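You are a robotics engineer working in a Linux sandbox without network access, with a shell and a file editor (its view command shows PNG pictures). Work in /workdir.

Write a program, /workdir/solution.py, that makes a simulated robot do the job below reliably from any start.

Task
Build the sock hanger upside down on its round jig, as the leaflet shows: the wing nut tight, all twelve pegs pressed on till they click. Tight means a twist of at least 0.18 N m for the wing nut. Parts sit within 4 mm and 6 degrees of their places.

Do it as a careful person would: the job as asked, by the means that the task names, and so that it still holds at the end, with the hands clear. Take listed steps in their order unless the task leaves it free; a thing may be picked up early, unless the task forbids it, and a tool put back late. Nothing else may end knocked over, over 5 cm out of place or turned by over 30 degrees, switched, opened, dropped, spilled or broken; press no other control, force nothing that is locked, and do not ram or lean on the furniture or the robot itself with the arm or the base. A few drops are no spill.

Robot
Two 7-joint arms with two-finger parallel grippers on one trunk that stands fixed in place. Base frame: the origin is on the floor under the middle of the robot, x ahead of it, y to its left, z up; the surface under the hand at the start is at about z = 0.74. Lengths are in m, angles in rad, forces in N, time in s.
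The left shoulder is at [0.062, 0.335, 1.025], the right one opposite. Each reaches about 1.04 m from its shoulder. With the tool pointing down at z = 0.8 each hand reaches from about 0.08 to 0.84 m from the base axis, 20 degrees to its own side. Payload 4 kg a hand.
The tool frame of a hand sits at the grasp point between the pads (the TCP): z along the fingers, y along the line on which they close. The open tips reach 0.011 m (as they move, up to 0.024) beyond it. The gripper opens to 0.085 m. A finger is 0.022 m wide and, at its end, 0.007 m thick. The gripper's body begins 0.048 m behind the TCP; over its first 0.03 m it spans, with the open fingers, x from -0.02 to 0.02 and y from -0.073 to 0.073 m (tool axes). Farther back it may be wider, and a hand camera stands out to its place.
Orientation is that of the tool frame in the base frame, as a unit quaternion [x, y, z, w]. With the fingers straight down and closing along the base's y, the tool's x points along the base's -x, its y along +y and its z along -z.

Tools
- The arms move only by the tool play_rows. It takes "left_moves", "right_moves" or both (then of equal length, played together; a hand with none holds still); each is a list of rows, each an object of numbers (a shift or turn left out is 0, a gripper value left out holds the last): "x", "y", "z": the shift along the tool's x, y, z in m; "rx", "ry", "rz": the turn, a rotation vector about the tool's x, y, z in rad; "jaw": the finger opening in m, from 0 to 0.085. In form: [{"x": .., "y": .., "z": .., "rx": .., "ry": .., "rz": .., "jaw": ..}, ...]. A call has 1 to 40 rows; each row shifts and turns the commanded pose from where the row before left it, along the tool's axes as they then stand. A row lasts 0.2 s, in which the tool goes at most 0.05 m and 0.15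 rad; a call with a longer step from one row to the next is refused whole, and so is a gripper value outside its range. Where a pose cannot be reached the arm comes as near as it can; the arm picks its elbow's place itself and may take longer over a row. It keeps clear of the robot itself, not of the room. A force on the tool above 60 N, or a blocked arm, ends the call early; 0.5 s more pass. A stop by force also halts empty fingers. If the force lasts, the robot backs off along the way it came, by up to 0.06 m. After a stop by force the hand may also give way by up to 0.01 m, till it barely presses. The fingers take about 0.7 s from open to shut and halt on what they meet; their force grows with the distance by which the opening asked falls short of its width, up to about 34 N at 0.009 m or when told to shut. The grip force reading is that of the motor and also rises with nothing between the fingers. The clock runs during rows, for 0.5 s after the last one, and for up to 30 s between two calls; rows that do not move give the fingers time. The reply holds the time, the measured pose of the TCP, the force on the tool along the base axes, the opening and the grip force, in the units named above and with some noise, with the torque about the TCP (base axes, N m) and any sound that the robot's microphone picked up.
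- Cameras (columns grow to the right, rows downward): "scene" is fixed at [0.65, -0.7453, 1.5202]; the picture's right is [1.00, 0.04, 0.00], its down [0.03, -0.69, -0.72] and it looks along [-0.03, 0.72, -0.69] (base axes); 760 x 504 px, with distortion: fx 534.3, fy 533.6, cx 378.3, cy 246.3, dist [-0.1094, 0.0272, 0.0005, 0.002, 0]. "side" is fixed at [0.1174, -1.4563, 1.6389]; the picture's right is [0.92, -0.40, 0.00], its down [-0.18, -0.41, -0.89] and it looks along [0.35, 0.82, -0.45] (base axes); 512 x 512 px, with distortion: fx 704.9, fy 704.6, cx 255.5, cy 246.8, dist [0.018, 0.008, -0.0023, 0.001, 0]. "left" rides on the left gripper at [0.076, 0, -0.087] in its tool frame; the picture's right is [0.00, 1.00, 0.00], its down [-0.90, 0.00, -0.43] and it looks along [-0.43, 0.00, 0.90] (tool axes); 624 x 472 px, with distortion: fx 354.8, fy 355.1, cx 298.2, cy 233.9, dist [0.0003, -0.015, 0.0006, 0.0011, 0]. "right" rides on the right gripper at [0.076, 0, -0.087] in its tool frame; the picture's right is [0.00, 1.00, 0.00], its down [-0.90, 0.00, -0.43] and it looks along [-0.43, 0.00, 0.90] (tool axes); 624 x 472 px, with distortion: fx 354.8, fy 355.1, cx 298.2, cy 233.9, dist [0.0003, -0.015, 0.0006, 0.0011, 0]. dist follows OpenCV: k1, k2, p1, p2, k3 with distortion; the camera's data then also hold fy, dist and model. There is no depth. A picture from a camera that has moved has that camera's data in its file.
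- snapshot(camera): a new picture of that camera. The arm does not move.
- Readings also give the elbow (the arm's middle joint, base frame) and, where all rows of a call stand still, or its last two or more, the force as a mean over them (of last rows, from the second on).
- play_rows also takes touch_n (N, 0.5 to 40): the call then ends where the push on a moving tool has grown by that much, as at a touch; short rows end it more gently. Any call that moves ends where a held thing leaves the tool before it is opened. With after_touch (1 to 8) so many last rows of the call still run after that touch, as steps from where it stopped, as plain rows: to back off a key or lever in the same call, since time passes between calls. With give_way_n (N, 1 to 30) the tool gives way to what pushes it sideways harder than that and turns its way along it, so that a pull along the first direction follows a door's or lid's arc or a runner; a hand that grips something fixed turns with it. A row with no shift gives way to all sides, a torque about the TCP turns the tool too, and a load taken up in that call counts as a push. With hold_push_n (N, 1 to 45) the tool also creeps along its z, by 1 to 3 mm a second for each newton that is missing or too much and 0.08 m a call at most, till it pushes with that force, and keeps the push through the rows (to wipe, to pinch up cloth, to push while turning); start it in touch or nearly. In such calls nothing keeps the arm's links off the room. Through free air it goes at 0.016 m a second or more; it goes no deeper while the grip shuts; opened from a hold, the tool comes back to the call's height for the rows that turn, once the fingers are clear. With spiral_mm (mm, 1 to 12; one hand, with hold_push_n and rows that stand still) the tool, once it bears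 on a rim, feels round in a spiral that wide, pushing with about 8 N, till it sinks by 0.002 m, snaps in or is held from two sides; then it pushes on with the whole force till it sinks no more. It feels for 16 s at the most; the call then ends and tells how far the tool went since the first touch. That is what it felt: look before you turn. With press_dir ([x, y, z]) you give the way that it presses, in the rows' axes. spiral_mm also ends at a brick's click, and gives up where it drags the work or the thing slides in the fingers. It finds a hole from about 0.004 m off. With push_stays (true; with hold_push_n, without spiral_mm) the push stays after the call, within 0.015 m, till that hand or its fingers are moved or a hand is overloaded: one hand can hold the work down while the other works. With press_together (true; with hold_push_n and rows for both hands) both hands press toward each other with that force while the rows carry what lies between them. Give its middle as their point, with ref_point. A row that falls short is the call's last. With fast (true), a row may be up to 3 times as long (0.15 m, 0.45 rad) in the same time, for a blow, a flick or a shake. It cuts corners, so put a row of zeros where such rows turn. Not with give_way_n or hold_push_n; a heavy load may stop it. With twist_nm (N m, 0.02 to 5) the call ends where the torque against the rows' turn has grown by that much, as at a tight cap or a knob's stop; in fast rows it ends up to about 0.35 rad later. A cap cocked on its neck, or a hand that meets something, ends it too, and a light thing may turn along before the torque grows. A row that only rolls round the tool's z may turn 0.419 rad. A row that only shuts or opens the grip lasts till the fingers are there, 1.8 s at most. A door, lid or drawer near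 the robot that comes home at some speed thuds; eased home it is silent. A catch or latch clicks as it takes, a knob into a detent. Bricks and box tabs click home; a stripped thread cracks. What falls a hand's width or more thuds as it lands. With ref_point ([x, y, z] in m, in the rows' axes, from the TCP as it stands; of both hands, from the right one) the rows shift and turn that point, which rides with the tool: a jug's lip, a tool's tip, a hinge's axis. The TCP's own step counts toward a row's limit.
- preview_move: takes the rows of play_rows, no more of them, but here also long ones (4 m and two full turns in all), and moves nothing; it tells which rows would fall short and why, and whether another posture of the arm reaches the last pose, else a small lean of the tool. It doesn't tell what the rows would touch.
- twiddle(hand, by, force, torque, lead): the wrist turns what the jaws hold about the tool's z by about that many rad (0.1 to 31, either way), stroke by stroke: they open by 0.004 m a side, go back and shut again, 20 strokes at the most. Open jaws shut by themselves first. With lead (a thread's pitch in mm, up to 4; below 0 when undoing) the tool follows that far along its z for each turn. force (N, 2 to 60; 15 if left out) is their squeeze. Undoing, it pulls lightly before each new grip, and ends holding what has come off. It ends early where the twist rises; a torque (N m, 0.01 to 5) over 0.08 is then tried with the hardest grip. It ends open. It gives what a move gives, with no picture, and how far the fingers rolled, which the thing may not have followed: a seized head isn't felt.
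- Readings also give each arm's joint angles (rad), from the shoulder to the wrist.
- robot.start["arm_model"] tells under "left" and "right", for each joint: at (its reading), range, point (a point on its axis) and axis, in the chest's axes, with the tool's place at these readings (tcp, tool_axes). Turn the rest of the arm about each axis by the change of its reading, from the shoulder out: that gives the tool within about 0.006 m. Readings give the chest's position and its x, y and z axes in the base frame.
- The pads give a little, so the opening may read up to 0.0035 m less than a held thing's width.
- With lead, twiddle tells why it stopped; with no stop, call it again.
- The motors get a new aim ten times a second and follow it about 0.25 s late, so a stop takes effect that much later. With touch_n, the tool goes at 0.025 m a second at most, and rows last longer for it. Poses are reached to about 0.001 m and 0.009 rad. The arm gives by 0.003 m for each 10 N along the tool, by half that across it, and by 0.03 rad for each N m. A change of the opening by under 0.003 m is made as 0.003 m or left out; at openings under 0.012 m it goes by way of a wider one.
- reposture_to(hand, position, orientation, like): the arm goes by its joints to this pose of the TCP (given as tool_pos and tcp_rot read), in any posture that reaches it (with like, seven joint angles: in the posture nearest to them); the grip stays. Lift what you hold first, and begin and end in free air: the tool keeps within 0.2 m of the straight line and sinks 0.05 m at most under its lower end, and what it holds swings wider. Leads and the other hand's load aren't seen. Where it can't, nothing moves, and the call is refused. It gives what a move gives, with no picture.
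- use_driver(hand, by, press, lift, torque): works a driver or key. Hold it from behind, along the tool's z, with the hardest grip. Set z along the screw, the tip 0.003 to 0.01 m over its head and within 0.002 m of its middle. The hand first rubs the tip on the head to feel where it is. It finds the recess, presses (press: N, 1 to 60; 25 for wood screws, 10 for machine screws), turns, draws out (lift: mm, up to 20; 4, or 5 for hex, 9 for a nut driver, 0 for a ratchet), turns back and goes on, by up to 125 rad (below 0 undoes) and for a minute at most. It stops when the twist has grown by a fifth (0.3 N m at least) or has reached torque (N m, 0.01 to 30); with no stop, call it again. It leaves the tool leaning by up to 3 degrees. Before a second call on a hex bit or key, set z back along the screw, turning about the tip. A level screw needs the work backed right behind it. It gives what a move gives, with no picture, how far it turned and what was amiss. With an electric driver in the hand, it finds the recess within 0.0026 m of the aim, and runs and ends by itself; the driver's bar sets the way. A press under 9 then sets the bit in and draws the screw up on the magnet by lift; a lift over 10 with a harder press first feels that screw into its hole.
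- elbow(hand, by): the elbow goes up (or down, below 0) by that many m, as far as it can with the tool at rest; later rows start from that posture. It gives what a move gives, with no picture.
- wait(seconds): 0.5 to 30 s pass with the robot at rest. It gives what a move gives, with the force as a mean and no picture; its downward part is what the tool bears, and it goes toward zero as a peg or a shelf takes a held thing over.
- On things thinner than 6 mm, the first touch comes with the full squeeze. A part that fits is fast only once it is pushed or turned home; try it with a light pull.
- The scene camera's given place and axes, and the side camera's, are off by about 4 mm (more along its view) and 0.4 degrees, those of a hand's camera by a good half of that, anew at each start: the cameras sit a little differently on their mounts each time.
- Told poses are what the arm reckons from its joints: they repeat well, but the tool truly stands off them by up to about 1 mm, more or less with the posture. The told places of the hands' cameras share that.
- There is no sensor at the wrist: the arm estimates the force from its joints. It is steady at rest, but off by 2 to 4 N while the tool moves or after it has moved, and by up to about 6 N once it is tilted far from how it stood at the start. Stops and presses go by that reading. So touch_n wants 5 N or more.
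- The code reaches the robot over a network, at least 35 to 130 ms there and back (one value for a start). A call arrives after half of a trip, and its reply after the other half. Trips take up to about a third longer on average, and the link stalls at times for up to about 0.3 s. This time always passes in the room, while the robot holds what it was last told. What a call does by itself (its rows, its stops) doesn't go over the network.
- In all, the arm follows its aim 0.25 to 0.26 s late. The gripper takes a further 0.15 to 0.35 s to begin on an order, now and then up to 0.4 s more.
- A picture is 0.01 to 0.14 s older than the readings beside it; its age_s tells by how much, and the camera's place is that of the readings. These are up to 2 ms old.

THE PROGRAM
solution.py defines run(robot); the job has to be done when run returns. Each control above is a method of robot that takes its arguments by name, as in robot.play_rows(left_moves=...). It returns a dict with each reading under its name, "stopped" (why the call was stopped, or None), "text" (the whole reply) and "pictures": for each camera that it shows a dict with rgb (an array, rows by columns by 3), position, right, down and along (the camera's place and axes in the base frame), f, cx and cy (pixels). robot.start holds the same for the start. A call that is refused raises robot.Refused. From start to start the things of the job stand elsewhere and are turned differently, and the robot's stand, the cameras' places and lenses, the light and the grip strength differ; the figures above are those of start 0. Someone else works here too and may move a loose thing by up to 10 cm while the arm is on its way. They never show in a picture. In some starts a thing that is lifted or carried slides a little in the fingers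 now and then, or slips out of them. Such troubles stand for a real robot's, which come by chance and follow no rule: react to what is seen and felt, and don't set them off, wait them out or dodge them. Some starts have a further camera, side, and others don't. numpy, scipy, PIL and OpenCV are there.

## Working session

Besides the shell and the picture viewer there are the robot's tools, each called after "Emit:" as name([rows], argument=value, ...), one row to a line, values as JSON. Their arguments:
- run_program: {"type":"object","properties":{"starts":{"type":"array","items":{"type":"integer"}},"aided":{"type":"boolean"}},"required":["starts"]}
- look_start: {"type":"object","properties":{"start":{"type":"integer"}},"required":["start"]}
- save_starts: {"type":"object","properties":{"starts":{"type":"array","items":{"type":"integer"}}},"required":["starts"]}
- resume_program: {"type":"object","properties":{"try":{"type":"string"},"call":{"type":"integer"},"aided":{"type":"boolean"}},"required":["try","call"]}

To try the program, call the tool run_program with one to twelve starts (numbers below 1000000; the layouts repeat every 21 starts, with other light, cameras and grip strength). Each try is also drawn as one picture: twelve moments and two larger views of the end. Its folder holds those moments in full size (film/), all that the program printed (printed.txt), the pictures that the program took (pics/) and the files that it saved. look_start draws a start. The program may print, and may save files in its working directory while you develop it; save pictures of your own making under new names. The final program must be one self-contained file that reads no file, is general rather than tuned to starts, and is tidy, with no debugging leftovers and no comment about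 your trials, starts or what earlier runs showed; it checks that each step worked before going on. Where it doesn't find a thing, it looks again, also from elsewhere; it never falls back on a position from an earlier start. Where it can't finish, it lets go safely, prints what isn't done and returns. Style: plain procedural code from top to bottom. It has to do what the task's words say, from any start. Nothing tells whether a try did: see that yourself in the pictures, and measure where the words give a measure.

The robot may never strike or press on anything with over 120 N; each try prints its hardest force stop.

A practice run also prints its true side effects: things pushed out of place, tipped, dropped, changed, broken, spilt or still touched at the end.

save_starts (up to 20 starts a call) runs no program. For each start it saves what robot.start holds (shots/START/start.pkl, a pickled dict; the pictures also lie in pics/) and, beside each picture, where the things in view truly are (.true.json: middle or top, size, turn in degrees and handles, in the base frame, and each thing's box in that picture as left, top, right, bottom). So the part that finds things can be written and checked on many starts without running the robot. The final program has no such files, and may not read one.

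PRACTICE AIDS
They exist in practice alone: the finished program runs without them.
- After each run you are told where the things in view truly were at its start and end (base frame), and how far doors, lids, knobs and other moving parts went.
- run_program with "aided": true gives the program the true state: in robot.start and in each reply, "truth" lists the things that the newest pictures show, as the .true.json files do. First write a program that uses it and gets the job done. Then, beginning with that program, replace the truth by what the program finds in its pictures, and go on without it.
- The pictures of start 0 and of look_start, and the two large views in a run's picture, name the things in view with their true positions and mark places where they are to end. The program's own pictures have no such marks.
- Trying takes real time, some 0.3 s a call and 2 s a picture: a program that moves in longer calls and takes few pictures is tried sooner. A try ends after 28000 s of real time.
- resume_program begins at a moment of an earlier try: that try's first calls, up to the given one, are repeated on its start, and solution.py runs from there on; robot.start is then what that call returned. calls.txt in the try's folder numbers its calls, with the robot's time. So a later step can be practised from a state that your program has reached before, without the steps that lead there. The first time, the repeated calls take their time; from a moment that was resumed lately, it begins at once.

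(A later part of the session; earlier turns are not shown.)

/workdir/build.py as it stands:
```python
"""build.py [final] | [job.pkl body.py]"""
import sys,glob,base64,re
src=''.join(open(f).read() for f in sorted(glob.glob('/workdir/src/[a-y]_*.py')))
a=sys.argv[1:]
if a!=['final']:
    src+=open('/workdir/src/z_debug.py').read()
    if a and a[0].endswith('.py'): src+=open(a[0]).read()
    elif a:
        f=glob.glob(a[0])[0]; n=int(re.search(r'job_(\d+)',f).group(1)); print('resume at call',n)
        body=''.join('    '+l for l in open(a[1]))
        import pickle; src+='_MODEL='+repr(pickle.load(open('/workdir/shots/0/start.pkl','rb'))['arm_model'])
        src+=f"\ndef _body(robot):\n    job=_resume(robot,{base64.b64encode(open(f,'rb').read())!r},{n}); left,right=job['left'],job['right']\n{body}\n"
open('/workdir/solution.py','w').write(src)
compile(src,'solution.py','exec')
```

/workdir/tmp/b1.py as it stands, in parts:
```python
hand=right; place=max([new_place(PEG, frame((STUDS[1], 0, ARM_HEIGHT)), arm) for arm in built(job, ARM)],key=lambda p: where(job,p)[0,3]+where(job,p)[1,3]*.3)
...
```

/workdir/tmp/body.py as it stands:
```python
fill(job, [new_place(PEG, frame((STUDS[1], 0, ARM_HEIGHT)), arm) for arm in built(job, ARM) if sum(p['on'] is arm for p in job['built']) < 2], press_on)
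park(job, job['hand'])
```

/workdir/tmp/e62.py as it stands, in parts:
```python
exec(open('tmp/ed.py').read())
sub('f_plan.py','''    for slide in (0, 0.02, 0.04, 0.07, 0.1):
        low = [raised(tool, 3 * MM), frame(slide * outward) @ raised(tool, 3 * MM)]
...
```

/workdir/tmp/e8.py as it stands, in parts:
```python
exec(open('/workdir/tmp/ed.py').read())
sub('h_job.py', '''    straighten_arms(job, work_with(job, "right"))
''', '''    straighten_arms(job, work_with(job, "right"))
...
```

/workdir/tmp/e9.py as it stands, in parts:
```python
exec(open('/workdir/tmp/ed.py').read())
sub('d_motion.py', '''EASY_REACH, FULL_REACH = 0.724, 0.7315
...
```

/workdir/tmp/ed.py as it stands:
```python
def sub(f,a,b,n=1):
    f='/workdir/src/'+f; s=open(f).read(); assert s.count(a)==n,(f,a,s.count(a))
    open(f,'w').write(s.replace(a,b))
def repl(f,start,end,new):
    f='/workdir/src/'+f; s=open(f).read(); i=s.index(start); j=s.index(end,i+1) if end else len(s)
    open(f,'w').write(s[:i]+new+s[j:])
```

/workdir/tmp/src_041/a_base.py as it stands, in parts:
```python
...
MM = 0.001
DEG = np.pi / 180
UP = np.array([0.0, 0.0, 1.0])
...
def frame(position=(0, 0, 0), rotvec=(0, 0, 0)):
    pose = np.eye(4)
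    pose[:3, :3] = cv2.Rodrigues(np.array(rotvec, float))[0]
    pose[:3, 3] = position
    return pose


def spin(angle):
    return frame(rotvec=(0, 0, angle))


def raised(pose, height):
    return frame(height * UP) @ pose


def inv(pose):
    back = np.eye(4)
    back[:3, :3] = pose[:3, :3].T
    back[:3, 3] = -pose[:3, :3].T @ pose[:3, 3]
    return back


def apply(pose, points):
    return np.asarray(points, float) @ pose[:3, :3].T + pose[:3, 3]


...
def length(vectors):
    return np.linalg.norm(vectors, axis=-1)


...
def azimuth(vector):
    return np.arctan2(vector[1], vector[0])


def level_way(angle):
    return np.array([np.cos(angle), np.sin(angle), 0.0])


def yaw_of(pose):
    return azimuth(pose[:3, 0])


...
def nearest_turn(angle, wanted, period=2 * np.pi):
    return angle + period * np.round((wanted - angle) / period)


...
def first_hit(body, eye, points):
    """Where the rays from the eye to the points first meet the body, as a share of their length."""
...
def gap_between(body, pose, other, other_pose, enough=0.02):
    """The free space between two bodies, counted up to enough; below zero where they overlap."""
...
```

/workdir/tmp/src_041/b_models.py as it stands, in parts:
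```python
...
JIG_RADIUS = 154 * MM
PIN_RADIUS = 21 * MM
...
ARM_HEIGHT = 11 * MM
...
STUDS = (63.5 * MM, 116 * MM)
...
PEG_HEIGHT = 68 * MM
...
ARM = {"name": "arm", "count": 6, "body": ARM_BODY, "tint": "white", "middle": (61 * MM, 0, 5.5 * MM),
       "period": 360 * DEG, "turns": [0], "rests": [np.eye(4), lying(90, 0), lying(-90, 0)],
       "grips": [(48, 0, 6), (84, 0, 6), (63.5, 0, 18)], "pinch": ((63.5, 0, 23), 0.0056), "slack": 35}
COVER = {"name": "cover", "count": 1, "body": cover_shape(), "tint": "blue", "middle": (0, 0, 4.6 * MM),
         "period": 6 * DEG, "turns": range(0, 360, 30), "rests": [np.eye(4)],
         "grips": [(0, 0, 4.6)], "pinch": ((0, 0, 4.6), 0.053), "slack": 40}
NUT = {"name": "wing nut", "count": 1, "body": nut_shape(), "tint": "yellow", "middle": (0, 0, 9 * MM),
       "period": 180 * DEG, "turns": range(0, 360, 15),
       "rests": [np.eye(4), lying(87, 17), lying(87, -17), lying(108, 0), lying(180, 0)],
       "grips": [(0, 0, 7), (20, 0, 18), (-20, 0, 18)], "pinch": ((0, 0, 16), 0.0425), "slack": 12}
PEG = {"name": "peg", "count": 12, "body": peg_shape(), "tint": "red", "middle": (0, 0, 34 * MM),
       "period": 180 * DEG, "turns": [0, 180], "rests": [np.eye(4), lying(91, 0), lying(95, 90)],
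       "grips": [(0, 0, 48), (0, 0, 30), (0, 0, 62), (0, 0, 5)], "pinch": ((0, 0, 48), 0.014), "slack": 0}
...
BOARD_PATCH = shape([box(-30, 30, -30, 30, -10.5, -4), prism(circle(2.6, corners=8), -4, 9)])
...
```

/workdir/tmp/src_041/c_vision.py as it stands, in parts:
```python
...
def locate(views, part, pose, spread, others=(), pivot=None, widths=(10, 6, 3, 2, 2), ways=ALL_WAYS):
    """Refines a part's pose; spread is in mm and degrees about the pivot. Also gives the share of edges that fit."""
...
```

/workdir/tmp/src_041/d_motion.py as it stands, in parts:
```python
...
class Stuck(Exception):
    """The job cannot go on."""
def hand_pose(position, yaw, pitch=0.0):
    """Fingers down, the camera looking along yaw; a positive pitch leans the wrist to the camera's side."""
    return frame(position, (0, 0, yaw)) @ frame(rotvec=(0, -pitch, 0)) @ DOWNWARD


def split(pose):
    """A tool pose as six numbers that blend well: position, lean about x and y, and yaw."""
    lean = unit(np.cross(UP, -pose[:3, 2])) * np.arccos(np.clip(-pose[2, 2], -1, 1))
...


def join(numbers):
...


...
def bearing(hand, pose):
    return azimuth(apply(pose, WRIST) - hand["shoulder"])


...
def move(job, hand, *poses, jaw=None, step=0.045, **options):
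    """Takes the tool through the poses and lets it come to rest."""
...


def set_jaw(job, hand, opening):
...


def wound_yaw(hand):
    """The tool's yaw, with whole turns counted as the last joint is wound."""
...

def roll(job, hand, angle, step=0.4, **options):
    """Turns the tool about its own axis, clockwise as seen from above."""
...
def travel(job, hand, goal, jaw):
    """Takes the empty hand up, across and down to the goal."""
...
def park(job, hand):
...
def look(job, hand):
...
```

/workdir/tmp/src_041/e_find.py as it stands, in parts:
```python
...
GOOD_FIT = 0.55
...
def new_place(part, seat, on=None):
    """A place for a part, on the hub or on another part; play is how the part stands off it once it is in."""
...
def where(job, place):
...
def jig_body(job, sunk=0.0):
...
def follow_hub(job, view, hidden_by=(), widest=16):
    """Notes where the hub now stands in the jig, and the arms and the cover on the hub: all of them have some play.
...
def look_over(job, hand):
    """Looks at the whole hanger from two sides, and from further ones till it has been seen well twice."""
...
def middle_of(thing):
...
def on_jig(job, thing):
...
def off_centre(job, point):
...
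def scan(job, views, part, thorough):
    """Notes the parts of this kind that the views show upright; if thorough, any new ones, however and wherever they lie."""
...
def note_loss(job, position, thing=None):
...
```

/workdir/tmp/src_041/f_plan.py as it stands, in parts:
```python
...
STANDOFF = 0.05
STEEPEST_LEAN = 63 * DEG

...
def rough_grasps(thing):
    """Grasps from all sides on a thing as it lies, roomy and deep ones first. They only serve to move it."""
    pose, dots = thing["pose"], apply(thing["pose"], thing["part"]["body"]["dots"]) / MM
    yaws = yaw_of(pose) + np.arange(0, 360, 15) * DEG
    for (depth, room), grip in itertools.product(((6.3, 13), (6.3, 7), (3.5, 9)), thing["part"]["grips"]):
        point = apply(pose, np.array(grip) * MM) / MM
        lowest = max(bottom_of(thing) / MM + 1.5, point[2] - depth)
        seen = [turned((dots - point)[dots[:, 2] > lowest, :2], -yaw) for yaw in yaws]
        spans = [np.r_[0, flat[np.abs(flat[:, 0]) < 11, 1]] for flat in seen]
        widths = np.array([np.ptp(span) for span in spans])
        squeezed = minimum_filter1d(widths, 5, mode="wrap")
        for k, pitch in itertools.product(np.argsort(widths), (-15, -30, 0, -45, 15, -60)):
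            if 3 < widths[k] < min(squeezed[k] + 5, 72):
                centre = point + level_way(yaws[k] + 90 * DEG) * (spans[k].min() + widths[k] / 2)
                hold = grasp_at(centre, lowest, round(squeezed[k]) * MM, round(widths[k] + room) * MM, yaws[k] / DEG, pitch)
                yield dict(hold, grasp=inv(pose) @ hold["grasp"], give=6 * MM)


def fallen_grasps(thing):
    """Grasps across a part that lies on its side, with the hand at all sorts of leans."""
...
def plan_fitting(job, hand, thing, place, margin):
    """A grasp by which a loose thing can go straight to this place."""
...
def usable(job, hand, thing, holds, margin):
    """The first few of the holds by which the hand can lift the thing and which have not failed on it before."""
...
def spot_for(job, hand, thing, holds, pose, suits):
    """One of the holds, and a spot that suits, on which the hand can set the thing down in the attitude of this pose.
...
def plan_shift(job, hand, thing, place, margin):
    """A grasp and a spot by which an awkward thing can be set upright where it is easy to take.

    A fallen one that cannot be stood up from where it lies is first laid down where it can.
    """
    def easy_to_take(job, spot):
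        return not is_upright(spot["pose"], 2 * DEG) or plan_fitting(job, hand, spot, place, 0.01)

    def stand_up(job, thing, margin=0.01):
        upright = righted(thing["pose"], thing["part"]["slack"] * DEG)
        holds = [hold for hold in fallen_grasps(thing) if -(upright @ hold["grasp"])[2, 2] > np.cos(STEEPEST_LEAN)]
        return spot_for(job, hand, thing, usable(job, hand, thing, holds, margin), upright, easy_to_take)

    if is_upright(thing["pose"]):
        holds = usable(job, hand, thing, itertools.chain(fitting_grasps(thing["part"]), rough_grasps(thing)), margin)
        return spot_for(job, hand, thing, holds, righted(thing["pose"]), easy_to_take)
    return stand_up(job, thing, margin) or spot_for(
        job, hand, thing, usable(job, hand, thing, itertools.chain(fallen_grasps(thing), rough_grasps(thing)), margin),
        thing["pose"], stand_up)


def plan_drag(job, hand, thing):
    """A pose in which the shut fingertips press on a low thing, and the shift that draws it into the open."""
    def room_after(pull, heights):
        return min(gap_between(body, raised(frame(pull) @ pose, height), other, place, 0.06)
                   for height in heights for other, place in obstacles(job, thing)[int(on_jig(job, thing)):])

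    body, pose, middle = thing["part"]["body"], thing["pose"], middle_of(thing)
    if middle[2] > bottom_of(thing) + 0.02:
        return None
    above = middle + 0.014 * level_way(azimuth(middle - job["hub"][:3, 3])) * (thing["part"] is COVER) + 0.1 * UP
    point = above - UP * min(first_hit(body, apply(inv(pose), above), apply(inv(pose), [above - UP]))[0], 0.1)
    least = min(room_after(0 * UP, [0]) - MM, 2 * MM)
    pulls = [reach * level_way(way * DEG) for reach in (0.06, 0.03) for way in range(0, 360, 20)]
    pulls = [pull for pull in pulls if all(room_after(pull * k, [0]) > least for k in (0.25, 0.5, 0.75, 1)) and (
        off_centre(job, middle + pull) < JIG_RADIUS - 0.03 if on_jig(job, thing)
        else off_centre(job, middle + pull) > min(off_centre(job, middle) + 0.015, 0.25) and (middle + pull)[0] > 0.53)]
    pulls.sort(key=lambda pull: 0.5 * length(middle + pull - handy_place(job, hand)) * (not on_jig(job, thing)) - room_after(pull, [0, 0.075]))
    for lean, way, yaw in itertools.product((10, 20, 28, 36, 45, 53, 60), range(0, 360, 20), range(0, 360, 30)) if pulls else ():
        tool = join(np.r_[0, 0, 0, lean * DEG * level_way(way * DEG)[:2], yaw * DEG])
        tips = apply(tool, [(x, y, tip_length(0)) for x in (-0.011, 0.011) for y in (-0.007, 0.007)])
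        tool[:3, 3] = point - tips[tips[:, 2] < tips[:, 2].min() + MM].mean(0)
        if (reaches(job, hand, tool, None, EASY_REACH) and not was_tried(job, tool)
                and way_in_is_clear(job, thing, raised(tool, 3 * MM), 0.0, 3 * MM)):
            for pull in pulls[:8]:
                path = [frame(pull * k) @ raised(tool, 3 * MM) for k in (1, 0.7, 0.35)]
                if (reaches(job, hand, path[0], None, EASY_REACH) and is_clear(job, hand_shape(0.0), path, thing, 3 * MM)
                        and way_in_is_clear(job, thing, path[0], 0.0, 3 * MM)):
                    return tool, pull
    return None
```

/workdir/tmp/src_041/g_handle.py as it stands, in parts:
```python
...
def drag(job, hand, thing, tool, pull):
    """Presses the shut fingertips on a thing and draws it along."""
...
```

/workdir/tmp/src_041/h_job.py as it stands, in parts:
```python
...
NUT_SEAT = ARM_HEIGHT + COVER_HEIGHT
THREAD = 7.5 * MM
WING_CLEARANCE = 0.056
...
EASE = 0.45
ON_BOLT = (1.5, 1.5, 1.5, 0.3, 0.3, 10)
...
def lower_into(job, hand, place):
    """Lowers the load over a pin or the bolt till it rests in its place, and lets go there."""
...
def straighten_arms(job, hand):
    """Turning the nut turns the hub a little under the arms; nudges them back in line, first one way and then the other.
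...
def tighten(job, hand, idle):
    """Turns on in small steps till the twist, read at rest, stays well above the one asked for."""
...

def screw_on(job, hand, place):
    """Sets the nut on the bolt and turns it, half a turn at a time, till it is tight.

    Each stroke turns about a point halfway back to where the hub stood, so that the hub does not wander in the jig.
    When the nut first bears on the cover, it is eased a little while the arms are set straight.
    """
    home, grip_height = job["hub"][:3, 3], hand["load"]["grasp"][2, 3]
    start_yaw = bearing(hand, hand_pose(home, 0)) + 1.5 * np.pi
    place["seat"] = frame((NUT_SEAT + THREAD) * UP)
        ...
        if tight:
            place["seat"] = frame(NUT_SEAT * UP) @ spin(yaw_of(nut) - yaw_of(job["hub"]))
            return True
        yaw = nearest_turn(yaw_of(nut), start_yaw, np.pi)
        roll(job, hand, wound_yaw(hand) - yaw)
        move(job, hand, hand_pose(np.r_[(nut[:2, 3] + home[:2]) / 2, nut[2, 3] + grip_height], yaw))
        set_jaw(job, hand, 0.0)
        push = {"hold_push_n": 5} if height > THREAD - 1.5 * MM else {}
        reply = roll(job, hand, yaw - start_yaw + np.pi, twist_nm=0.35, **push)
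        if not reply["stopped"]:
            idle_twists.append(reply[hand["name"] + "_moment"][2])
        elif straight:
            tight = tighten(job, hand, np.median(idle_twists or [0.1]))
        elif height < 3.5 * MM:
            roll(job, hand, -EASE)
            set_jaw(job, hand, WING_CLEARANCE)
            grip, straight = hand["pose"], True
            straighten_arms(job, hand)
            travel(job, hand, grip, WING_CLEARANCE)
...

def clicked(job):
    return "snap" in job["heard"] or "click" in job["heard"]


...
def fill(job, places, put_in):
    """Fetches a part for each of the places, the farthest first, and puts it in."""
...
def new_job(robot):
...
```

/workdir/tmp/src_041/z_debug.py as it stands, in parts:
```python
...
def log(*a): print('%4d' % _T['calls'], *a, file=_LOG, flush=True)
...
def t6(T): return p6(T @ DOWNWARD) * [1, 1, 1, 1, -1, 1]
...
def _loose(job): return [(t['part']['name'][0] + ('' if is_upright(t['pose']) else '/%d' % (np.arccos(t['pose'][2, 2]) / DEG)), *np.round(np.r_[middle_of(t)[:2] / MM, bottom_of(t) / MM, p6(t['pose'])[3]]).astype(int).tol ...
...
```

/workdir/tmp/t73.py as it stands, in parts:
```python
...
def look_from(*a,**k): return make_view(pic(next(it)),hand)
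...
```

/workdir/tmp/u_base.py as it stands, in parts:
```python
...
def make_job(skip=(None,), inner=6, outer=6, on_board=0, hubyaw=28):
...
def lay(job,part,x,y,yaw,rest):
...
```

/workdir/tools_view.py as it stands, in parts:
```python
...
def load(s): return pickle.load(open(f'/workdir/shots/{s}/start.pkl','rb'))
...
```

```bash
cd /workdir && cp -r src tmp/src_042 && cat > tmp/p43.py <<'E'
exec(open('/workdir/tmp/ed.py').read())
repl('h_job.py','def screw_on(','def clicked(','''def find_on_bolt(job, hand, nut):
    """The pose of the nut, last seen at this one, on the bolt; in doubt, the hand looks from elsewhere too. None if it is not there."""
    for swing in (None, -60, 60, 0):
        view = look(job, hand) if swing is None else look_from(job, hand, nut[:3, 3], 0.17, swing * DEG)
        follow_hub(job, view, [(NUT["body"], nut)])
        seeds = [frame(np.r_[centre[:2, 3], nut[2, 3]], (0, 0, yaw_of(nut) + turn * DEG))
                 for centre in (nut, job["hub"]) for turn in ((0, -25, 25) if swing is None else range(0, 180, 20))]
        pose, share = max((locate([view], NUT, seed, ON_BOLT) for seed in seeds), key=best_fit)
        if share > GOOD_FIT and off_centre(job, pose[:3, 3]) < 5 * MM:
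            return pose
    return None


def screw_on(job, hand, place):
    """Sets the nut on the bolt and turns it, half a turn at a time, till it is tight.

    Each stroke turns about a point halfway back to where the hub stood, so that the hub does not wander in the jig.
    When the nut first bears on the cover, it is eased a little while the arms are set straight.
    """
    home, grip_height = job["hub"][:3, 3], hand["load"]["grasp"][2, 3]
    start_yaw = bearing(hand, hand_pose(home, 0)) + 1.5 * np.pi
    place["seat"] = frame((NUT_SEAT + THREAD) * UP)
    place["seat"] = place["seat"] @ spin(start_yaw - split(where(job, place) @ hand["load"]["grasp"])[5])
    if not lower_into(job, hand, place) and hand["load"]:
        return False
    nut, idle_twists, straight, tight = where(job, place), [], False, False
    for _ in range(30):
        set_jaw(job, hand, WING_CLEARANCE)
        nut = find_on_bolt(job, hand, nut)
        if nut is None:
            note_loss(job, home if job["lost at"] is None else job["lost at"])
            return False
        height = nut[2, 3] - home[2] - NUT_SEAT
        if tight and height > 3 * MM:
            raise Stuck("the wing nut jams above the cover")
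        if tight:
            place["seat"] = frame(NUT_SEAT * UP) @ spin(yaw_of(nut) - yaw_of(job["hub"]))
            return True
        yaw = nearest_turn(yaw_of(nut), start_yaw, np.pi)
        grip = hand_pose(np.r_[(nut[:2, 3] + home[:2]) / 2, nut[2, 3] + grip_height], yaw)
        if length(hand["pose"][:3, 3] - grip[:3, 3]) > 0.04:
            travel(job, hand, raised(grip, 0.02), WING_CLEARANCE)
        roll(job, hand, wound_yaw(hand) - yaw)
        move(job, hand, grip)
        set_jaw(job, hand, 0.0)
        push = {"hold_push_n": 5} if height > THREAD - 1.5 * MM else {}
        reply = roll(job, hand, yaw - start_yaw + np.pi, twist_nm=0.35, **push)
        nut = frame(nut[:3, 3], (0, 0, wound_yaw(hand)))
        if not reply["stopped"]:
            idle_twists.append(reply[hand["name"] + "_moment"][2])
        elif straight:
            tight = tighten(job, hand, np.median(idle_twists or [0.1]))
        elif height < 3.5 * MM:
            roll(job, hand, -EASE)
            set_jaw(job, hand, WING_CLEARANCE)
            grip, straight = hand["pose"], True
            straighten_arms(job, hand)
            travel(job, hand, frame((job["hub"] - grip)[:3, 3] * (1, 1, 0)) @ grip, WING_CLEARANCE)
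        nut = frame(nut[:3, 3], (0, 0, wound_yaw(hand)))
    raise Stuck("the wing nut does not run down its thread")


''')
sub('h_job.py','''twist_nm=0.35, **push)
        nut = frame(nut[:3, 3], (0, 0, wound_yaw(hand)))
''','''twist_nm=0.35, **push)
''')
sub('f_plan.py','STEEPEST_LEAN = 63 * DEG','STEEPEST_LEAN = 68 * DEG')
sub('f_plan.py','(-15, -30, 0, -45, 15, -60)','(-15, -30, 0, -45, 15, -60, -66)')
sub('f_plan.py','''            if 3 < widths[k] < min(squeezed[k] + 5, 72):''','''            if 3 < widths[k] < min(1.1 * squeezed[k] + 3.5, 72):''')
sub('f_plan.py','round(squeezed[k]) * MM, round','round(max(squeezed[k], widths[k] - 5)) * MM, round')
sub('f_plan.py','(10, 20, 28, 36, 45, 53, 60)','(10, 20, 28, 36, 45, 53, 60, 66)')
sub('f_plan.py','''if -(upright @ hold["grasp"])[2, 2] > np.cos(STEEPEST_LEAN)]''','''if -(upright @ hold["grasp"])[2, 2] > np.cos(60 * DEG)]''')
E
python tmp/p43.py && python tmp/t75.py
```

```text
80 .........x....x.
90 g....x......g...
100 .gggxg..g..x.xgg
110 .ggggxBggBx.xxxB
120 BBggxgBxBxBxxBgB
130 BBBxBBBBBBxBBxdx
140 BBBBBBBBBBBxBxBB
156.69634747505188
```

```bash
cd /workdir && cat > tmp/p44.py <<'E'
exec(open('/workdir/tmp/ed.py').read())
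sub('f_plan.py','(-15, -30, 0, -45, 15, -60, -66)','(-15, -30, 0, -45, 15, -60)')
sub('f_plan.py','''    A fallen one that cannot be stood up from where it lies is first laid down where it can.
''','''    A fallen one that cannot be stood up from where it lies is first laid down where it can; from under the jig, anywhere.
''')
sub('f_plan.py','''    return stand_up(job, thing, margin) or spot_for(
        job, hand, thing, usable(job, hand, thing, itertools.chain(fallen_grasps(thing), rough_grasps(thing)), margin),
        thing["pose"], stand_up)
''','''    holds = usable(job, hand, thing, itertools.chain(fallen_grasps(thing), rough_grasps(thing)), margin)
    plan = stand_up(job, thing, margin) or spot_for(job, hand, thing, holds, thing["pose"], stand_up)
    if not plan and not on_jig(job, thing) and off_centre(job, middle_of(thing)) < JIG_RADIUS + 0.02:
        return spot_for(job, hand, thing, holds, thing["pose"], lambda job, spot: True)
    return plan
''')
E
python tmp/p44.py && cat > tmp/t78.py <<'E'
import os; os.environ['OMP_NUM_THREADS']='1'; os.environ['OPENBLAS_NUM_THREADS']='1'
exec(open('/workdir/tmp/u_base.py').read())
from multiprocessing import Pool
rng=np.random.default_rng(2)
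cases=[(122.4,-98.6,91,2)]+[(r,rng.uniform(-150,-60),rng.uniform(0,360),int(rng.integers(1,3))) for r in (105,115,125,135) for _ in range(6)]
def one(c):
    r,a,yaw,rest=c; t0=time.time()
    job,arms=make_job(skip=(3,)); hand=job['right']; place=new_place(PEG, frame((STUDS[1],0,ARM_HEIGHT)),arms[3])
    t=lay(job,PEG,0.6853+r*MM*np.cos(a*DEG),r*MM*np.sin(a*DEG),yaw,rest)
    if gap_between(PEG['body'],t['pose'],*jig_body(job))<0: return ''
    steps=[]
    for _ in range(5):
        if plan_fitting(job,hand,t,place,3*MM): steps.append('fit'); break
        p=plan_shift(job,hand,t,place,3*MM) or plan_shift(job,hand,t,place,MM)
        if p:
            s=split(t['pose']@p[0]['grasp']); steps.append('grasp(%d° w%d)'%(length(s[3:5])/DEG,p[0]['width']/MM)); t=p[1]; job['loose']=[t]; continue
        p=plan_drag(job,hand,t)
        if not p: steps.append('STUCK'); break
        steps.append('drag(%d°)'%(length(split(p[0])[3:5])/DEG)); t['pose']=frame(p[1])@t['pose']
    return '%s %s %.0fs\n'%(np.round(c),' '.join(steps),time.time()-t0)
with Pool(2) as p:
    for o in p.imap(one,cases,1): print(o,end='',flush=True)
E
timeout 570 python tmp/t78.py
```

```text
[122. -99.  91.   2.] grasp(59° w63) grasp(55° w14) fit 22s
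[ 105. -126.  107.    1.] grasp(45° w21) grasp(54° w14) fit 8s
[ 105. -142.  216.    2.] grasp(60° w63) grasp(45° w14) fit 4s
[ 105. -125.  237.    1.] grasp(59° w63) grasp(45° w14) fit 7s
[105. -99.  54.   2.] STUCK 1s
[105. -90. 152.   1.] grasp(59° w21) grasp(35° w14) fit 6s
[115. -93. 348.   2.] grasp(44° w12) grasp(44° w14) fit 7s
[ 115. -115.   67.    2.] STUCK 1s
[ 115. -119.  184.    2.] grasp(44° w13) grasp(45° w14) fit 8s
[ 115. -140.   38.    2.] grasp(59° w63) grasp(44° w14) fit 25s
[ 125. -132.  318.    2.] grasp(44° w14) fit 4s
[ 125. -113.  186.    2.] grasp(44° w13) grasp(45° w14) fit 7s
[ 125. -105.  249.    2.] grasp(60° w63) grasp(45° w14) fit 3s
[ 135. -119.  188.    1.] grasp(44° w19) grasp(34° w14) fit 5s
[ 135. -141.   14.    1.] grasp(44° w14) grasp(54° w14) fit 6s
[135. -87. 164.   1.] grasp(45° w21) grasp(54° w14) fit 12s
[ 135. -113.   71.    2.] grasp(45° w63) grasp(44° w14) fit 5s
```

```bash
cd /workdir && cat > tmp/p45.py <<'E'
exec(open('/workdir/tmp/ed.py').read())
sub('f_plan.py','''    above = middle + 0.014 * level_way(azimuth(middle - job["hub"][:3, 3])) * (thing["part"] is COVER) + 0.1 * UP
    point = above - UP * min(first_hit(body, apply(inv(pose), above), apply(inv(pose), [above - UP]))[0], 0.1)
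''','''    points = [top_at(middle + 0.014 * level_way(azimuth(middle - job["hub"][:3, 3])) * (thing["part"] is COVER)),
              top_at(max(apply(pose, np.array(thing["part"]["grips"]) * MM), key=lambda point: off_centre(job, point)))]
''')
sub('f_plan.py','''    body, pose, middle = thing["part"]["body"], thing["pose"], middle_of(thing)
''','''    def top_at(point):
        above = apply(inv(pose), point + 0.1 * UP)
        return point + UP * max(0.1 - first_hit(body, above, above[None] - pose[2, :3])[0], 0)

    body, pose, middle = thing["part"]["body"], thing["pose"], middle_of(thing)
''')
sub('f_plan.py','''    for lean, way, yaw in itertools.product((10, 20, 28, 36, 45, 53, 60, 66), range(0, 360, 20), range(0, 360, 30)) if pulls else ():
''','''    leans = (10, 20, 28, 36, 45, 53, 60, 66) if pulls else ()
    for point, lean, way, yaw in itertools.product(points, leans, range(0, 360, 20), range(0, 360, 30)):
''')
E
python tmp/p45.py && timeout 570 python tmp/t78.py | grep -E "drag|STUCK"; python tmp/t75.py
```

```text
[105. -99.  54.   2.] drag(66°) grasp(45° w63) grasp(44° w14) fit 6s
[ 115. -115.   67.    2.] STUCK 2s
80 .........x....x.
90 gd.d.xd.d..dg.dd
100 .BBBxBd.Bd.xdxBB
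110 dBBBBxBBBBxdxxxB
120 BBBBxBBxBxBxxBBB
130 BBBxBBBBBBxBBxdx
140 BBBBBBBBBBBxBxBB
177.56201457977295
```

```bash
cd /workdir && sed -n '720,726p' runs/042_start108/calls.txt && python - <<'E'
import pickle
m=pickle.load(open('/workdir/shots/0/start.pkl','rb'))['arm_model']
open('/workdir/tmp/head108.py','w').write('_MODEL='+repr(m)+'''
def _job108(robot):
    robot.start['arm_model']=_MODEL; robot.start.setdefault('chest position',[0,0,1.025])
    job=new_job(robot); job['hand']=hand=job['right']
    hand['mount error']=frame(np.array((1.53,0.58,-0.35))*MM,np.array((0.02,0.13,0.07))*DEG)
    job['hub']=frame((0.6848,-0.0015,0.82266))@spin(28*DEG); job['table']=0.74016
    arms=[new_place(ARM, spin(k*60*DEG)@frame((PIN_RADIUS,0,0))) for k in range(6)]
    job['built']=arms+[new_place(COVER, frame(ARM_HEIGHT*UP)),new_place(NUT, frame(NUT_SEAT*UP))]
    job['built']+=[new_place(PEG, frame((STUDS[0],0,ARM_HEIGHT)),a) for a in arms]
    job['built']+=[new_place(PEG, frame((STUDS[1],0,ARM_HEIGHT)),a) for k,a in enumerate(arms) if k!=3]
    job['board']=[(BOARD_PATCH,frame((x,y,0.7505))) for y in (-0.362,-0.314,-0.266,-0.218) for x in (0.555,0.61,0.665)]
    job['ceiling']=job['hub'][2,3]+ARM_HEIGHT+PEG_HEIGHT+0.008
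    look_over(job,hand)
    return job,hand,new_place(PEG, frame((STUDS[1],0,ARM_HEIGHT)),arms[3])
''')
E
(cat tmp/head108.py; cat <<'E'
def _body(robot):
    job,hand,place=_job108(robot)
    target=np.array([0.667,-0.121,0.74]); centre=job['hub'][:3,3]
    scan(job,[look_from(job,hand,target,job['ceiling']-0.74+0.14,azimuth(centre-target)-azimuth(hand['shoulder']-target),(25+more)*DEG,lean*DEG) for more,lean in ((0,25),(17,0),(0,-25))],PEG,True)
    log(_loose(job))
    fill(job,[place],press_on)
    park(job,job['hand'])
E
) > tmp/b108.py && python build.py tmp/b108.py
```

```text
720 1497.8 s play_rows
721 1499.1 s play_rows
722 1500.2 s play_rows
723 1501.4 s play_rows
724 1501.4 s snapshot
725 1508.3 s play_rows
726 1508.3 s snapshot
```

Emit:
resume_program(try="042_start108", call=723)

```text
start 108: the program ran to its end; ended at 1727 s after 83 calls; force stops 0; side effects: none; picture: runs/043_start108/film.png
truly, at the start (base frame, m): hanger arm middle [0.515, 0.312, 0.75], turned 90.0 degrees; hanger arm middle [0.568, 0.305, 0.75], turned 83.0 degrees; hanger arm middle [0.616, 0.309, 0.75], turned 89.0 degrees; hanger arm middle [0.67, 0.318, 0.75], turned 83.0 degrees; hanger arm middle [0.831, 0.271, 0.75], turned 105.0 degrees; hanger arm middle [0.745, 0.285, 0.75], turned 70.0 degrees; hub cover middle [0.737, -0.178, 0.744], turned -65.0 degrees; hanger peg middle [0.555, -0.218, 0.784], turned -90.0 degrees; hanger peg middle [0.555, -0.266, 0.784], turned -90.0 degrees; hanger peg middle [0.555, -0.314, 0.784], turned -90.0 degrees; hanger peg middle [0.555, -0.362, 0.784], turned -90.0 degrees; hanger peg middle [0.61, -0.218, 0.784], turned -90.0 degrees; hanger peg middle [0.61, -0.266, 0.784], turned -90.0 degrees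; hanger peg middle [0.61, -0.314, 0.784], turned -90.0 degrees; hanger peg middle [0.61, -0.362, 0.784], turned -90.0 degrees; hanger peg middle [0.665, -0.218, 0.784], turned -90.0 degrees
truly, at the end (base frame, m): hanger arm middle [0.612, -0.04, 0.833], turned -152.0 degrees; hanger arm middle [0.687, 0.08, 0.833], turned 89.0 degrees; hanger arm middle [0.757, 0.037, 0.833], turned 28.0 degrees; hanger arm middle [0.683, -0.084, 0.833], turned -92.0 degrees; hanger arm middle [0.616, 0.042, 0.833], turned 147.0 degrees; hanger arm middle [0.754, -0.046, 0.833], turned -33.0 degrees; hub cover middle [0.685, -0.003, 0.838], turned -132.0 degrees; hanger peg middle [0.756, -0.047, 0.868], turned -32.0 degrees; hanger peg middle [0.683, -0.086, 0.868], turned -92.0 degrees; hanger peg middle [0.8, -0.075, 0.868], turned -33.0 degrees; hanger peg middle [0.57, 0.071, 0.868], turned -33.0 degrees; hanger peg middle [0.564, -0.065, 0.868], turned -152.0 degrees; hanger peg middle [0.614, 0.043, 0.868], turned -33.0 degrees; hanger peg middle [0.805, 0.062, 0.868], turned 28.0 degrees; hanger peg middle [0.681, -0.138, 0.868], turned 88.0 degrees; hanger peg middle [0.759, 0.038, 0.868], turned 28.0 degrees
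loss 22; loss 36;
```

```bash
cd /workdir && grep -v "  hub v" runs/043_start108/log.txt | cut -c1-190 | sed -n '1,75p'
```

```text
   0 > look_over right
   1     play r 6 [624.7  36.4 950.7 147.7 -21.9  -0.1] F [0.5, -0.7, 0.4] Mz 0.17 w 85.1 j7 -1.494 t 1503.1 W1460 q-0.3/0.6/1.4 E0.33/-0.14/1.29   
   3     play r 24 [682.1 -73.7 950.3 -92.5 -22.   -0.3] F [0.6, 2.2, 1.4] Mz 0.06 w 85.1 j7 0.953 t 1509.0 W1464 q-1.1/0.6/1.3 E0.42/-0.37/1.23   
   5     play r 32 [ 565.3 -186.6  916.1   81.2   24.9  -25.4] F [0.6, 0.5, 0.0] Mz -0.07 w 85.1 j7 -1.613 t 1516.5 W1468 q-0.5/-0.4/0.1 E0.23/-0.37/1.41   
   7     play r 9 [ 645.1 -261.4  898.3   80.7   42.1    0.4] F [0.0, 2.5, 2.5] Mz -0.05 w 85.1 j7 -1.367 t 1518.9 W1470 q-0.5/-0.4/1.0 E0.34/-0.50/1.28   
   9     play r 9 [ 665.4 -212.   916.1   81.3   25.    24.7] F [1.3, 1.7, 2.2] Mz 0.05 w 85.1 j7 -1.772 t 1521.6 W1472 q-0.3/-0.2/2.0 E0.46/-0.36/1.15   
  10   scan v2 peg True missing 0 W1483
  10 [('p/95', 667, -121, 740, 1, 0.84)]
  10 > fill
  10 > fetch right
  10 > pick_up right peg 
  11     play r 34 [ 667.3 -212.1  806.4  -89.1  -59.9   -0.2] F [1.4, 2.7, 2.1] Mz 0.03 w 81.2 j7 1.702 t 1549.9 W1506 q-1.2/0.2/1.1 E0.39/-0.59/1.06   
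  12   fit#0 v5 peg  [ 632.8 -120.6  752.3    1.2  -85.  -179.9] d [-0.2  0.8 -0.1  0.3  0.   0. ] share 0.72
  13     play r 4 [ 666.8 -161.   776.7  -89.1  -59.9   -0.2] F [0.9, 2.4, 2.0] Mz 0.06 w 81.2 j7 1.679 t 1551.5 W1507 q-1.2/0.2/1.0 E0.41/-0.57/1.04   
  14     play r 3 [ 667.  -132.9  762.   -89.1  -59.9   -0.2] F [1.4, 0.7, 1.5] Mz 0.11 w 81.2 j7 1.676 t 1553.7 W1508 q-1.2/0.2/1.0 E0.42/-0.55/1.03 {'touch_n': 14}  
  15     play r 3 [ 666.4 -130.6  759.9  -87.9  -60.2    0.6] F [0.7, 1.8, 1.3] Mz 0.05 w 81.2 j7 1.688 t 1554.9 W1509 q-1.2/0.2/1.0 E0.42/-0.55/1.02   
  16     play r 1 [ 666.5 -130.7  760.1  -87.9  -60.2    0.6] F [0.5, 1.6, 1.6] Mz 0.01 w 68.3 j7 1.688 t 1556.7 W1510 q-1.2/0.2/1.0 E0.42/-0.55/1.02   
  17     play r 7 [ 656.2 -200.   786.5  -89.1  -59.9   -0.2] F [1.5, 1.9, 1.4] Mz 0.23 w 68.3 j7 1.702 t 1558.6 W1512 q-1.2/0.2/1.1 E0.39/-0.59/1.04   
  17 > put_down right peg
  18     play r 34 [ 798.8 -364.4  803.   135.6  -59.7   -0.4] F [0.3, -1.3, 0.5] Mz 0.15 w 68.3 j7 -1.185 t 1566.0 W1520 q1.1/-0.2/0.2 E0.36/-0.04/1.09   
  19     play r 3 [ 797.7 -365.5  774.4  135.6  -60.    -0.3] F [0.2, -1.1, 1.3] Mz 0.2 w 68.3 j7 -1.222 t 1567.1 W1521 q1.1/-0.3/0.2 E0.36/-0.04/1.07   
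  20     play r 3 [ 798.6 -365.   760.8  136.2  -60.2    0.3] F [-1.1, -1.1, 3.8] Mz 0.19 w 68.3 j7 -1.237 t 1568.7 W1523 q1.1/-0.3/0.2 E0.36/-0.04/1.05 {'touch_n': 14}  
  20 > let_go right
  21     play r 1 [ 797.6 -364.3  758.7  136.2  -60.2    0.3] F [0.4, -1.2, 1.1] Mz 0.29 w 81.2 j7 -1.239 t 1569.8 W1523 q1.1/-0.3/0.2 E0.36/-0.04/1.05   
  22     play r 3 [ 779.7 -346.6  773.8  136.1  -60.3    0.2] F [1.1, -0.5, 0.8] Mz 0.05 w 81.2 j7 -1.237 t 1571.0 W1524 q1.1/-0.3/0.2 E0.34/-0.02/1.06   
  22 > note_loss peg
  22 > hunt right peg
  23     play r 22 [ 727.6 -458.   919.   176.9  -21.8  -24.7] F [0.3, 1.7, 1.8] Mz -0.12 w 85.1 j7 0.585 t 1575.9 W1526 q-0.3/-0.4/1.0 E0.33/-0.51/1.29   
  25     play r 9 [ 777.2 -370.4  952.2  176.9   -5.    -0.3] F [0.4, 0.8, -0.3] Mz 0.09 w 85.1 j7 0.01 t 1578.4 W1528 q0.0/-0.0/1.7 E0.44/-0.36/1.20   
  27     play r 9 [ 736.5 -278.7  918.9  176.7  -22.    25.3] F [0.2, 0.1, 0.2] Mz 0.22 w 85.1 j7 -0.569 t 1581.0 W1530 q0.3/0.3/1.0 E0.35/-0.19/1.29   
  28   scan v6 peg True missing 0 W1546
  28 loose [('p/95', 807, -373, 740, -135, 0.84)]
  28 > pick_up right peg 
  29     play r 23 [ 757.4 -421.7  790.7 -134.7  -54.9    0.2] F [0.6, 1.1, 1.1] Mz -0.03 w 30.0 j7 1.522 t 1602.9 W1557 q-1.0/-0.0/0.5 E0.31/-0.66/1.11   
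  30   fit#1 v9 peg  [ 830.5 -348.4  752.3 -134.7  -85.   179.8] d [-0.5  0.9 -0.  -0.   0.  -0. ] share 0.78
  31     play r 3 [ 766.5 -412.9  782.1 -134.7  -54.9    0.2] F [0.3, 1.2, 0.8] Mz -0.09 w 30.0 j7 1.518 t 1604.3 W1559 q-1.0/-0.0/0.5 E0.32/-0.65/1.11   
  32     play r 3 [ 783.2 -395.4  765.1 -134.9  -54.9    0.1] F [-1.7, 0.7, 1.2] Mz -0.17 w 30.0 j7 1.517 t 1606.4 W1560 q-0.9/-0.0/0.5 E0.34/-0.64/1.09 {'touch_n': 14}  
  33     play r 3 [ 786.8 -392.5  762.7 -135.3  -55.2   -0.5] F [-0.4, 0.3, 1.5] Mz -0.01 w 30.0 j7 1.517 t 1607.6 W1560 q-1.0/-0.0/0.5 E0.34/-0.64/1.09   
  34     play r 1 [ 786.9 -392.5  762.8 -135.4  -55.2   -0.5] F [-0.5, 0.5, 1.2] Mz -0.05 w 12.0 j7 1.517 t 1608.7 W1561 q-1.0/-0.0/0.5 E0.34/-0.64/1.09   
  35     play r 5 [ 786.4 -392.8  780.1 -135.3  -55.2   -0.5] F [0.9, -0.2, 1.2] Mz 0.12 w 12.0 j7 1.497 t 1610.2 W1562 q-1.0/-0.1/0.5 E0.34/-0.64/1.10   
  35 > put_down right peg
  36     play r 26 [ 744.3 -355.   836.8  138.3   20.5  -36.8] F [1.7, 0.8, 1.2] Mz 0.13 w 0.0 j7 -0.353 t 1614.3 W1566 q-0.3/-0.4/1.2 E0.40/-0.51/1.20  stopped in row 18 (right hand): the h
  36 > note_loss
  36 > let_go right
  37     play r 1 [ 744.1 -354.8  836.5  138.3   20.6  -36.7] F [1.9, 1.8, 1.1] Mz 0.25 w 30.0 j7 -0.353 t 1615.6 W1567 q-0.3/-0.4/1.2 E0.40/-0.51/1.20   
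  38     play r 3 [ 738.8 -373.8  859.4  138.2   20.4  -36.6] F [0.5, 0.6, 0.5] Mz -0.03 w 30.0 j7 -0.36 t 1616.8 W1568 q-0.3/-0.4/1.2 E0.39/-0.51/1.21   
  38 > hunt right peg
  39     play r 15 [ 666.9 -442.3  919.2  178.   -22.   -25.1] F [-0.5, -0.2, 1.2] Mz 0.06 w 84.8 j7 0.572 t 1620.3 W1569 q-0.5/-0.2/0.9 E0.28/-0.53/1.32   
  41     play r 9 [ 724.  -354.2  952.1  177.7   -4.8   -0.1] F [1.5, 0.5, 0.6] Mz 0.01 w 84.8 j7 -0.056 t 1622.7 W1571 q-0.2/0.1/1.4 E0.39/-0.36/1.29   
  43     play r 9 [ 673.8 -262.2  917.4  178.2  -22.1   25.1] F [0.1, -0.6, 1.5] Mz 0.13 w 84.8 j7 -0.78 t 1625.1 W1573 q0.2/0.6/0.9 E0.31/-0.21/1.34   
  44   scan v10 peg True missing 0 W1589
  45     play r 13 [ 708.4 -399.7  918.8 -178.1  -22.   -25.1] F [2.2, 0.2, 1.3] Mz 0.12 w 84.8 j7 0.485 t 1644.2 W1598 q-0.6/-0.1/0.9 E0.32/-0.52/1.30   
  47     play r 9 [ 761.3 -307.7  951.8 -178.4   -4.8   -0. ] F [-0.6, 0.0, 1.0] Mz 0.04 w 84.8 j7 -0.047 t 1646.7 W1600 q-0.2/0.2/1.6 E0.42/-0.34/1.24   
  49     play r 9 [ 702.6 -218.9  918.7 -178.2  -22.    24.9] F [0.7, -0.9, 0.7] Mz 0.15 w 84.8 j7 -0.737 t 1649.1 W1602 q0.1/0.6/1.0 E0.33/-0.20/1.32   
  50   scan v13 peg True missing 0 W1618
  50 loose [('p/94', 781, -307, 740, -110, 0.74)]
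  50 > pick_up right peg 
  51     play r 25 [ 759.5 -364.5  799.7 -110.   -44.8   -0.2] F [1.6, 1.7, 1.2] Mz 0.06 w 30.5 j7 1.56 t 1672.0 W1631 q-0.9/0.1/1.1 E0.39/-0.58/1.12   
  52   fit#2 v16 peg  [ 791.3 -274.4  752.2 -110.1  -85.  -179.8] d [-0.8  0.7 -0.1 -0.  -0.  -0. ] share 0.73
  53     play r 3 [ 762.5 -354.5  788.8 -110.   -44.8   -0.2] F [0.8, 1.1, 3.0] Mz 0.01 w 30.5 j7 1.56 t 1673.3 W1632 q-0.9/0.1/1.1 E0.39/-0.57/1.11   
  54     play r 3 [ 770.  -333.4  768.2 -109.7  -45.3    0.2] F [1.3, 1.4, 1.1] Mz 0.08 w 30.5 j7 1.566 t 1675.5 W1633 q-0.9/0.1/1.0 E0.40/-0.57/1.10 {'touch_n': 14}  
  55     play r 3 [ 771.2 -330.6  764.6 -109.5  -44.9    0.5] F [-0.6, -0.3, 1.7] Mz 0.03 w 30.5 j7 1.56 t 1676.6 W1634 q-0.9/0.1/1.0 E0.40/-0.56/1.10   
  56     play r 1 [ 771.2 -330.7  764.6 -109.5  -44.9    0.5] F [-0.5, -0.4, 1.9] Mz 0.03 w 12.0 j7 1.56 t 1677.7 W1635 q-0.9/0.1/1.0 E0.40/-0.56/1.10   
  57     play r 5 [ 771.  -330.3  783.6 -110.2  -44.9    0.2] F [0.8, 1.0, 1.3] Mz 0.05 w 12.0 j7 1.538 t 1679.3 W1636 q-0.9/0.1/1.0 E0.40/-0.56/1.11   
  57 > put_down right peg
  58     play r 28 [ 720.  -339.2  834.5   70.4   50.    -0.1] F [0.3, 1.1, 0.2] Mz 0.06 w 12.0 j7 -1.159 t 1685.5 W1642 q-0.3/-0.7/1.1 E0.38/-0.52/1.21   
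  59     play r 3 [ 719.1 -339.5  813.2   70.4   50.    -0.1] F [1.0, 0.7, 1.2] Mz -0.03 w 12.0 j7 -1.129 t 1686.6 W1643 q-0.3/-0.7/1.1 E0.39/-0.53/1.20   
  60     play r 3 [ 720.1 -338.6  797.3   69.9   50.    -0.1] F [0.6, 0.1, 4.6] Mz 0.11 w 12.0 j7 -1.112 t 1688.2 W1644 q-0.3/-0.7/1.0 E0.39/-0.53/1.19 {'touch_n': 14}  
  60 > let_go right
  61     play r 1 [ 720.1 -338.6  797.2   69.4   50.2    0.6] F [0.3, 1.4, 3.8] Mz 0.04 w 29.7 j7 -1.119 t 1689.5 W1646 q-0.3/-0.7/1.0 E0.39/-0.53/1.19   
  62     play r 3 [ 711.9 -359.7  816.1   69.4   50.2    0.6] F [-1.1, 3.0, 2.1] Mz -0.19 w 29.7 j7 -1.122 t 1690.7 W1646 q-0.3/-0.7/1.1 E0.38/-0.54/1.20   
  62 > pick_up right peg 
  63     play r 34 [ 719.7 -338.   857.  -109.9  -14.9    0.1] F [-0.6, 1.4, -0.9] Mz -0.06 w 29.7 j7 1.155 t 1698.1 W1650 q-0.6/0.3/1.2 E0.39/-0.47/1.24   
  64   fit#3 v17 peg  [ 728.2 -318.   740.1 -110.7   -0.     0. ] d [ 2.5  4.4 -0.  -0.8  0.  -0. ] share 0.59
  65     play r 3 [ 723.7 -330.1  842.7 -110.4  -15.     0.1] F [0.2, 1.2, 2.0] Mz 0.05 w 29.7 j7 1.138 t 1699.4 W1651 q-0.6/0.3/1.1 E0.40/-0.46/1.24   
```

View /workdir/runs/043_start108/film.png

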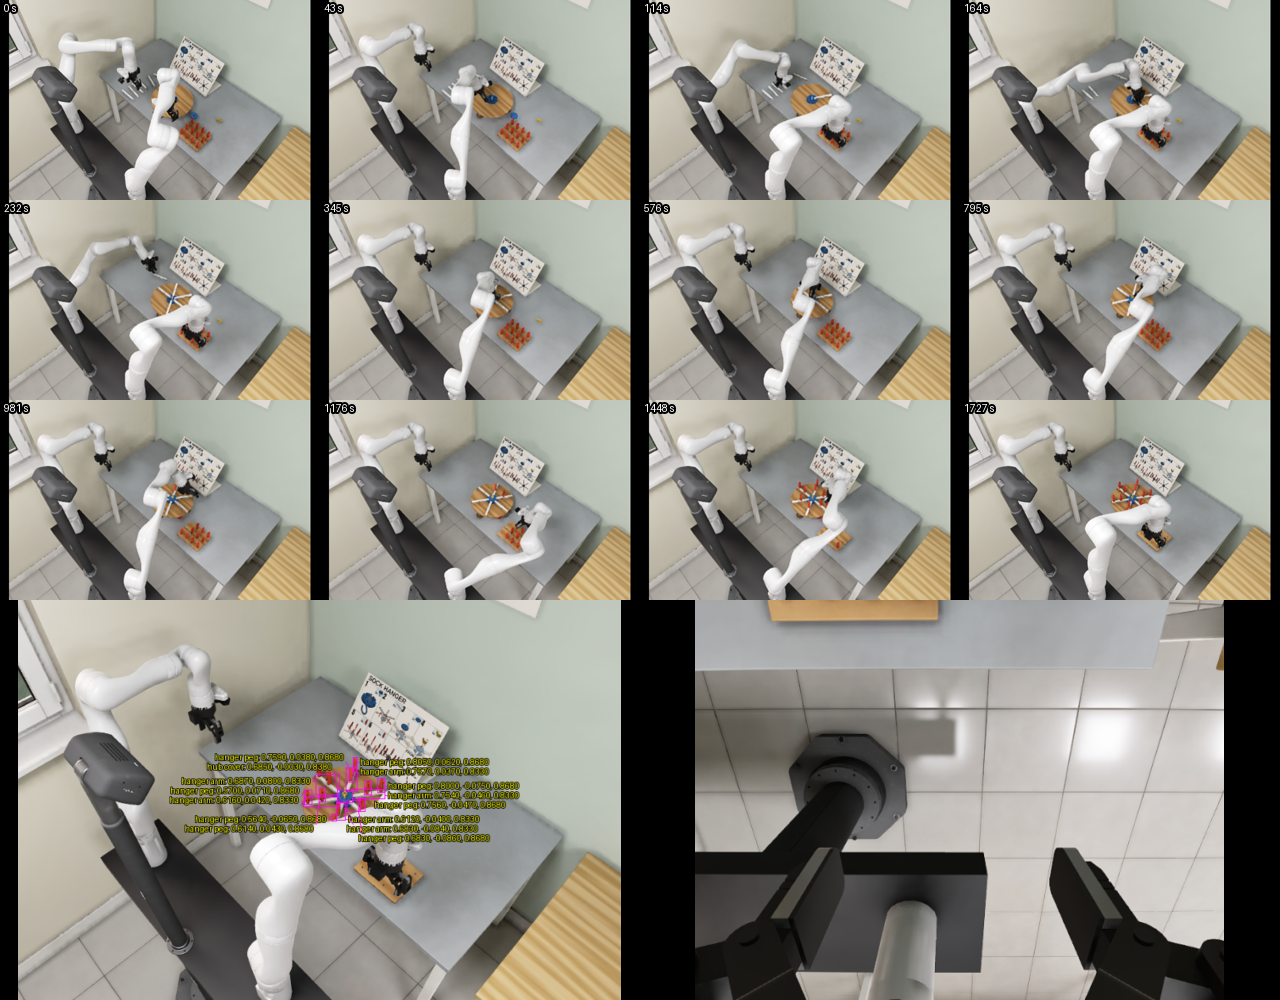

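```bash
cd /workdir && python - <<'E'
exec(open('/workdir/tmp/ed.py').read())
sub('f_plan.py','widths[k] - 5)','widths[k] - 4)')
E
(cat tmp/head108.py; cat <<'E'
def _body(robot):
    global points_
    job,hand,place=_job108(robot)
    target=np.array([0.667,-0.121,0.74]); centre=job['hub'][:3,3]
    scan(job,[look_from(job,hand,target,job['ceiling']-0.74+0.14,azimuth(centre-target)-azimuth(hand['shoulder']-target),(25+more)*DEG,lean*DEG) for more,lean in ((0,25),(17,0),(0,-25))],PEG,True)
    log(_loose(job))
    t=job['loose'][0]; p=plan_drag(job,hand,t); log('plan',p and (t6(p[0]),p[1]))
    drag(job,hand,t,*p)
    fill(job,[place],press_on)
    park(job,job['hand'])
E
) > tmp/b108.py && python build.py tmp/b108.py
```

```text
(no output)
```

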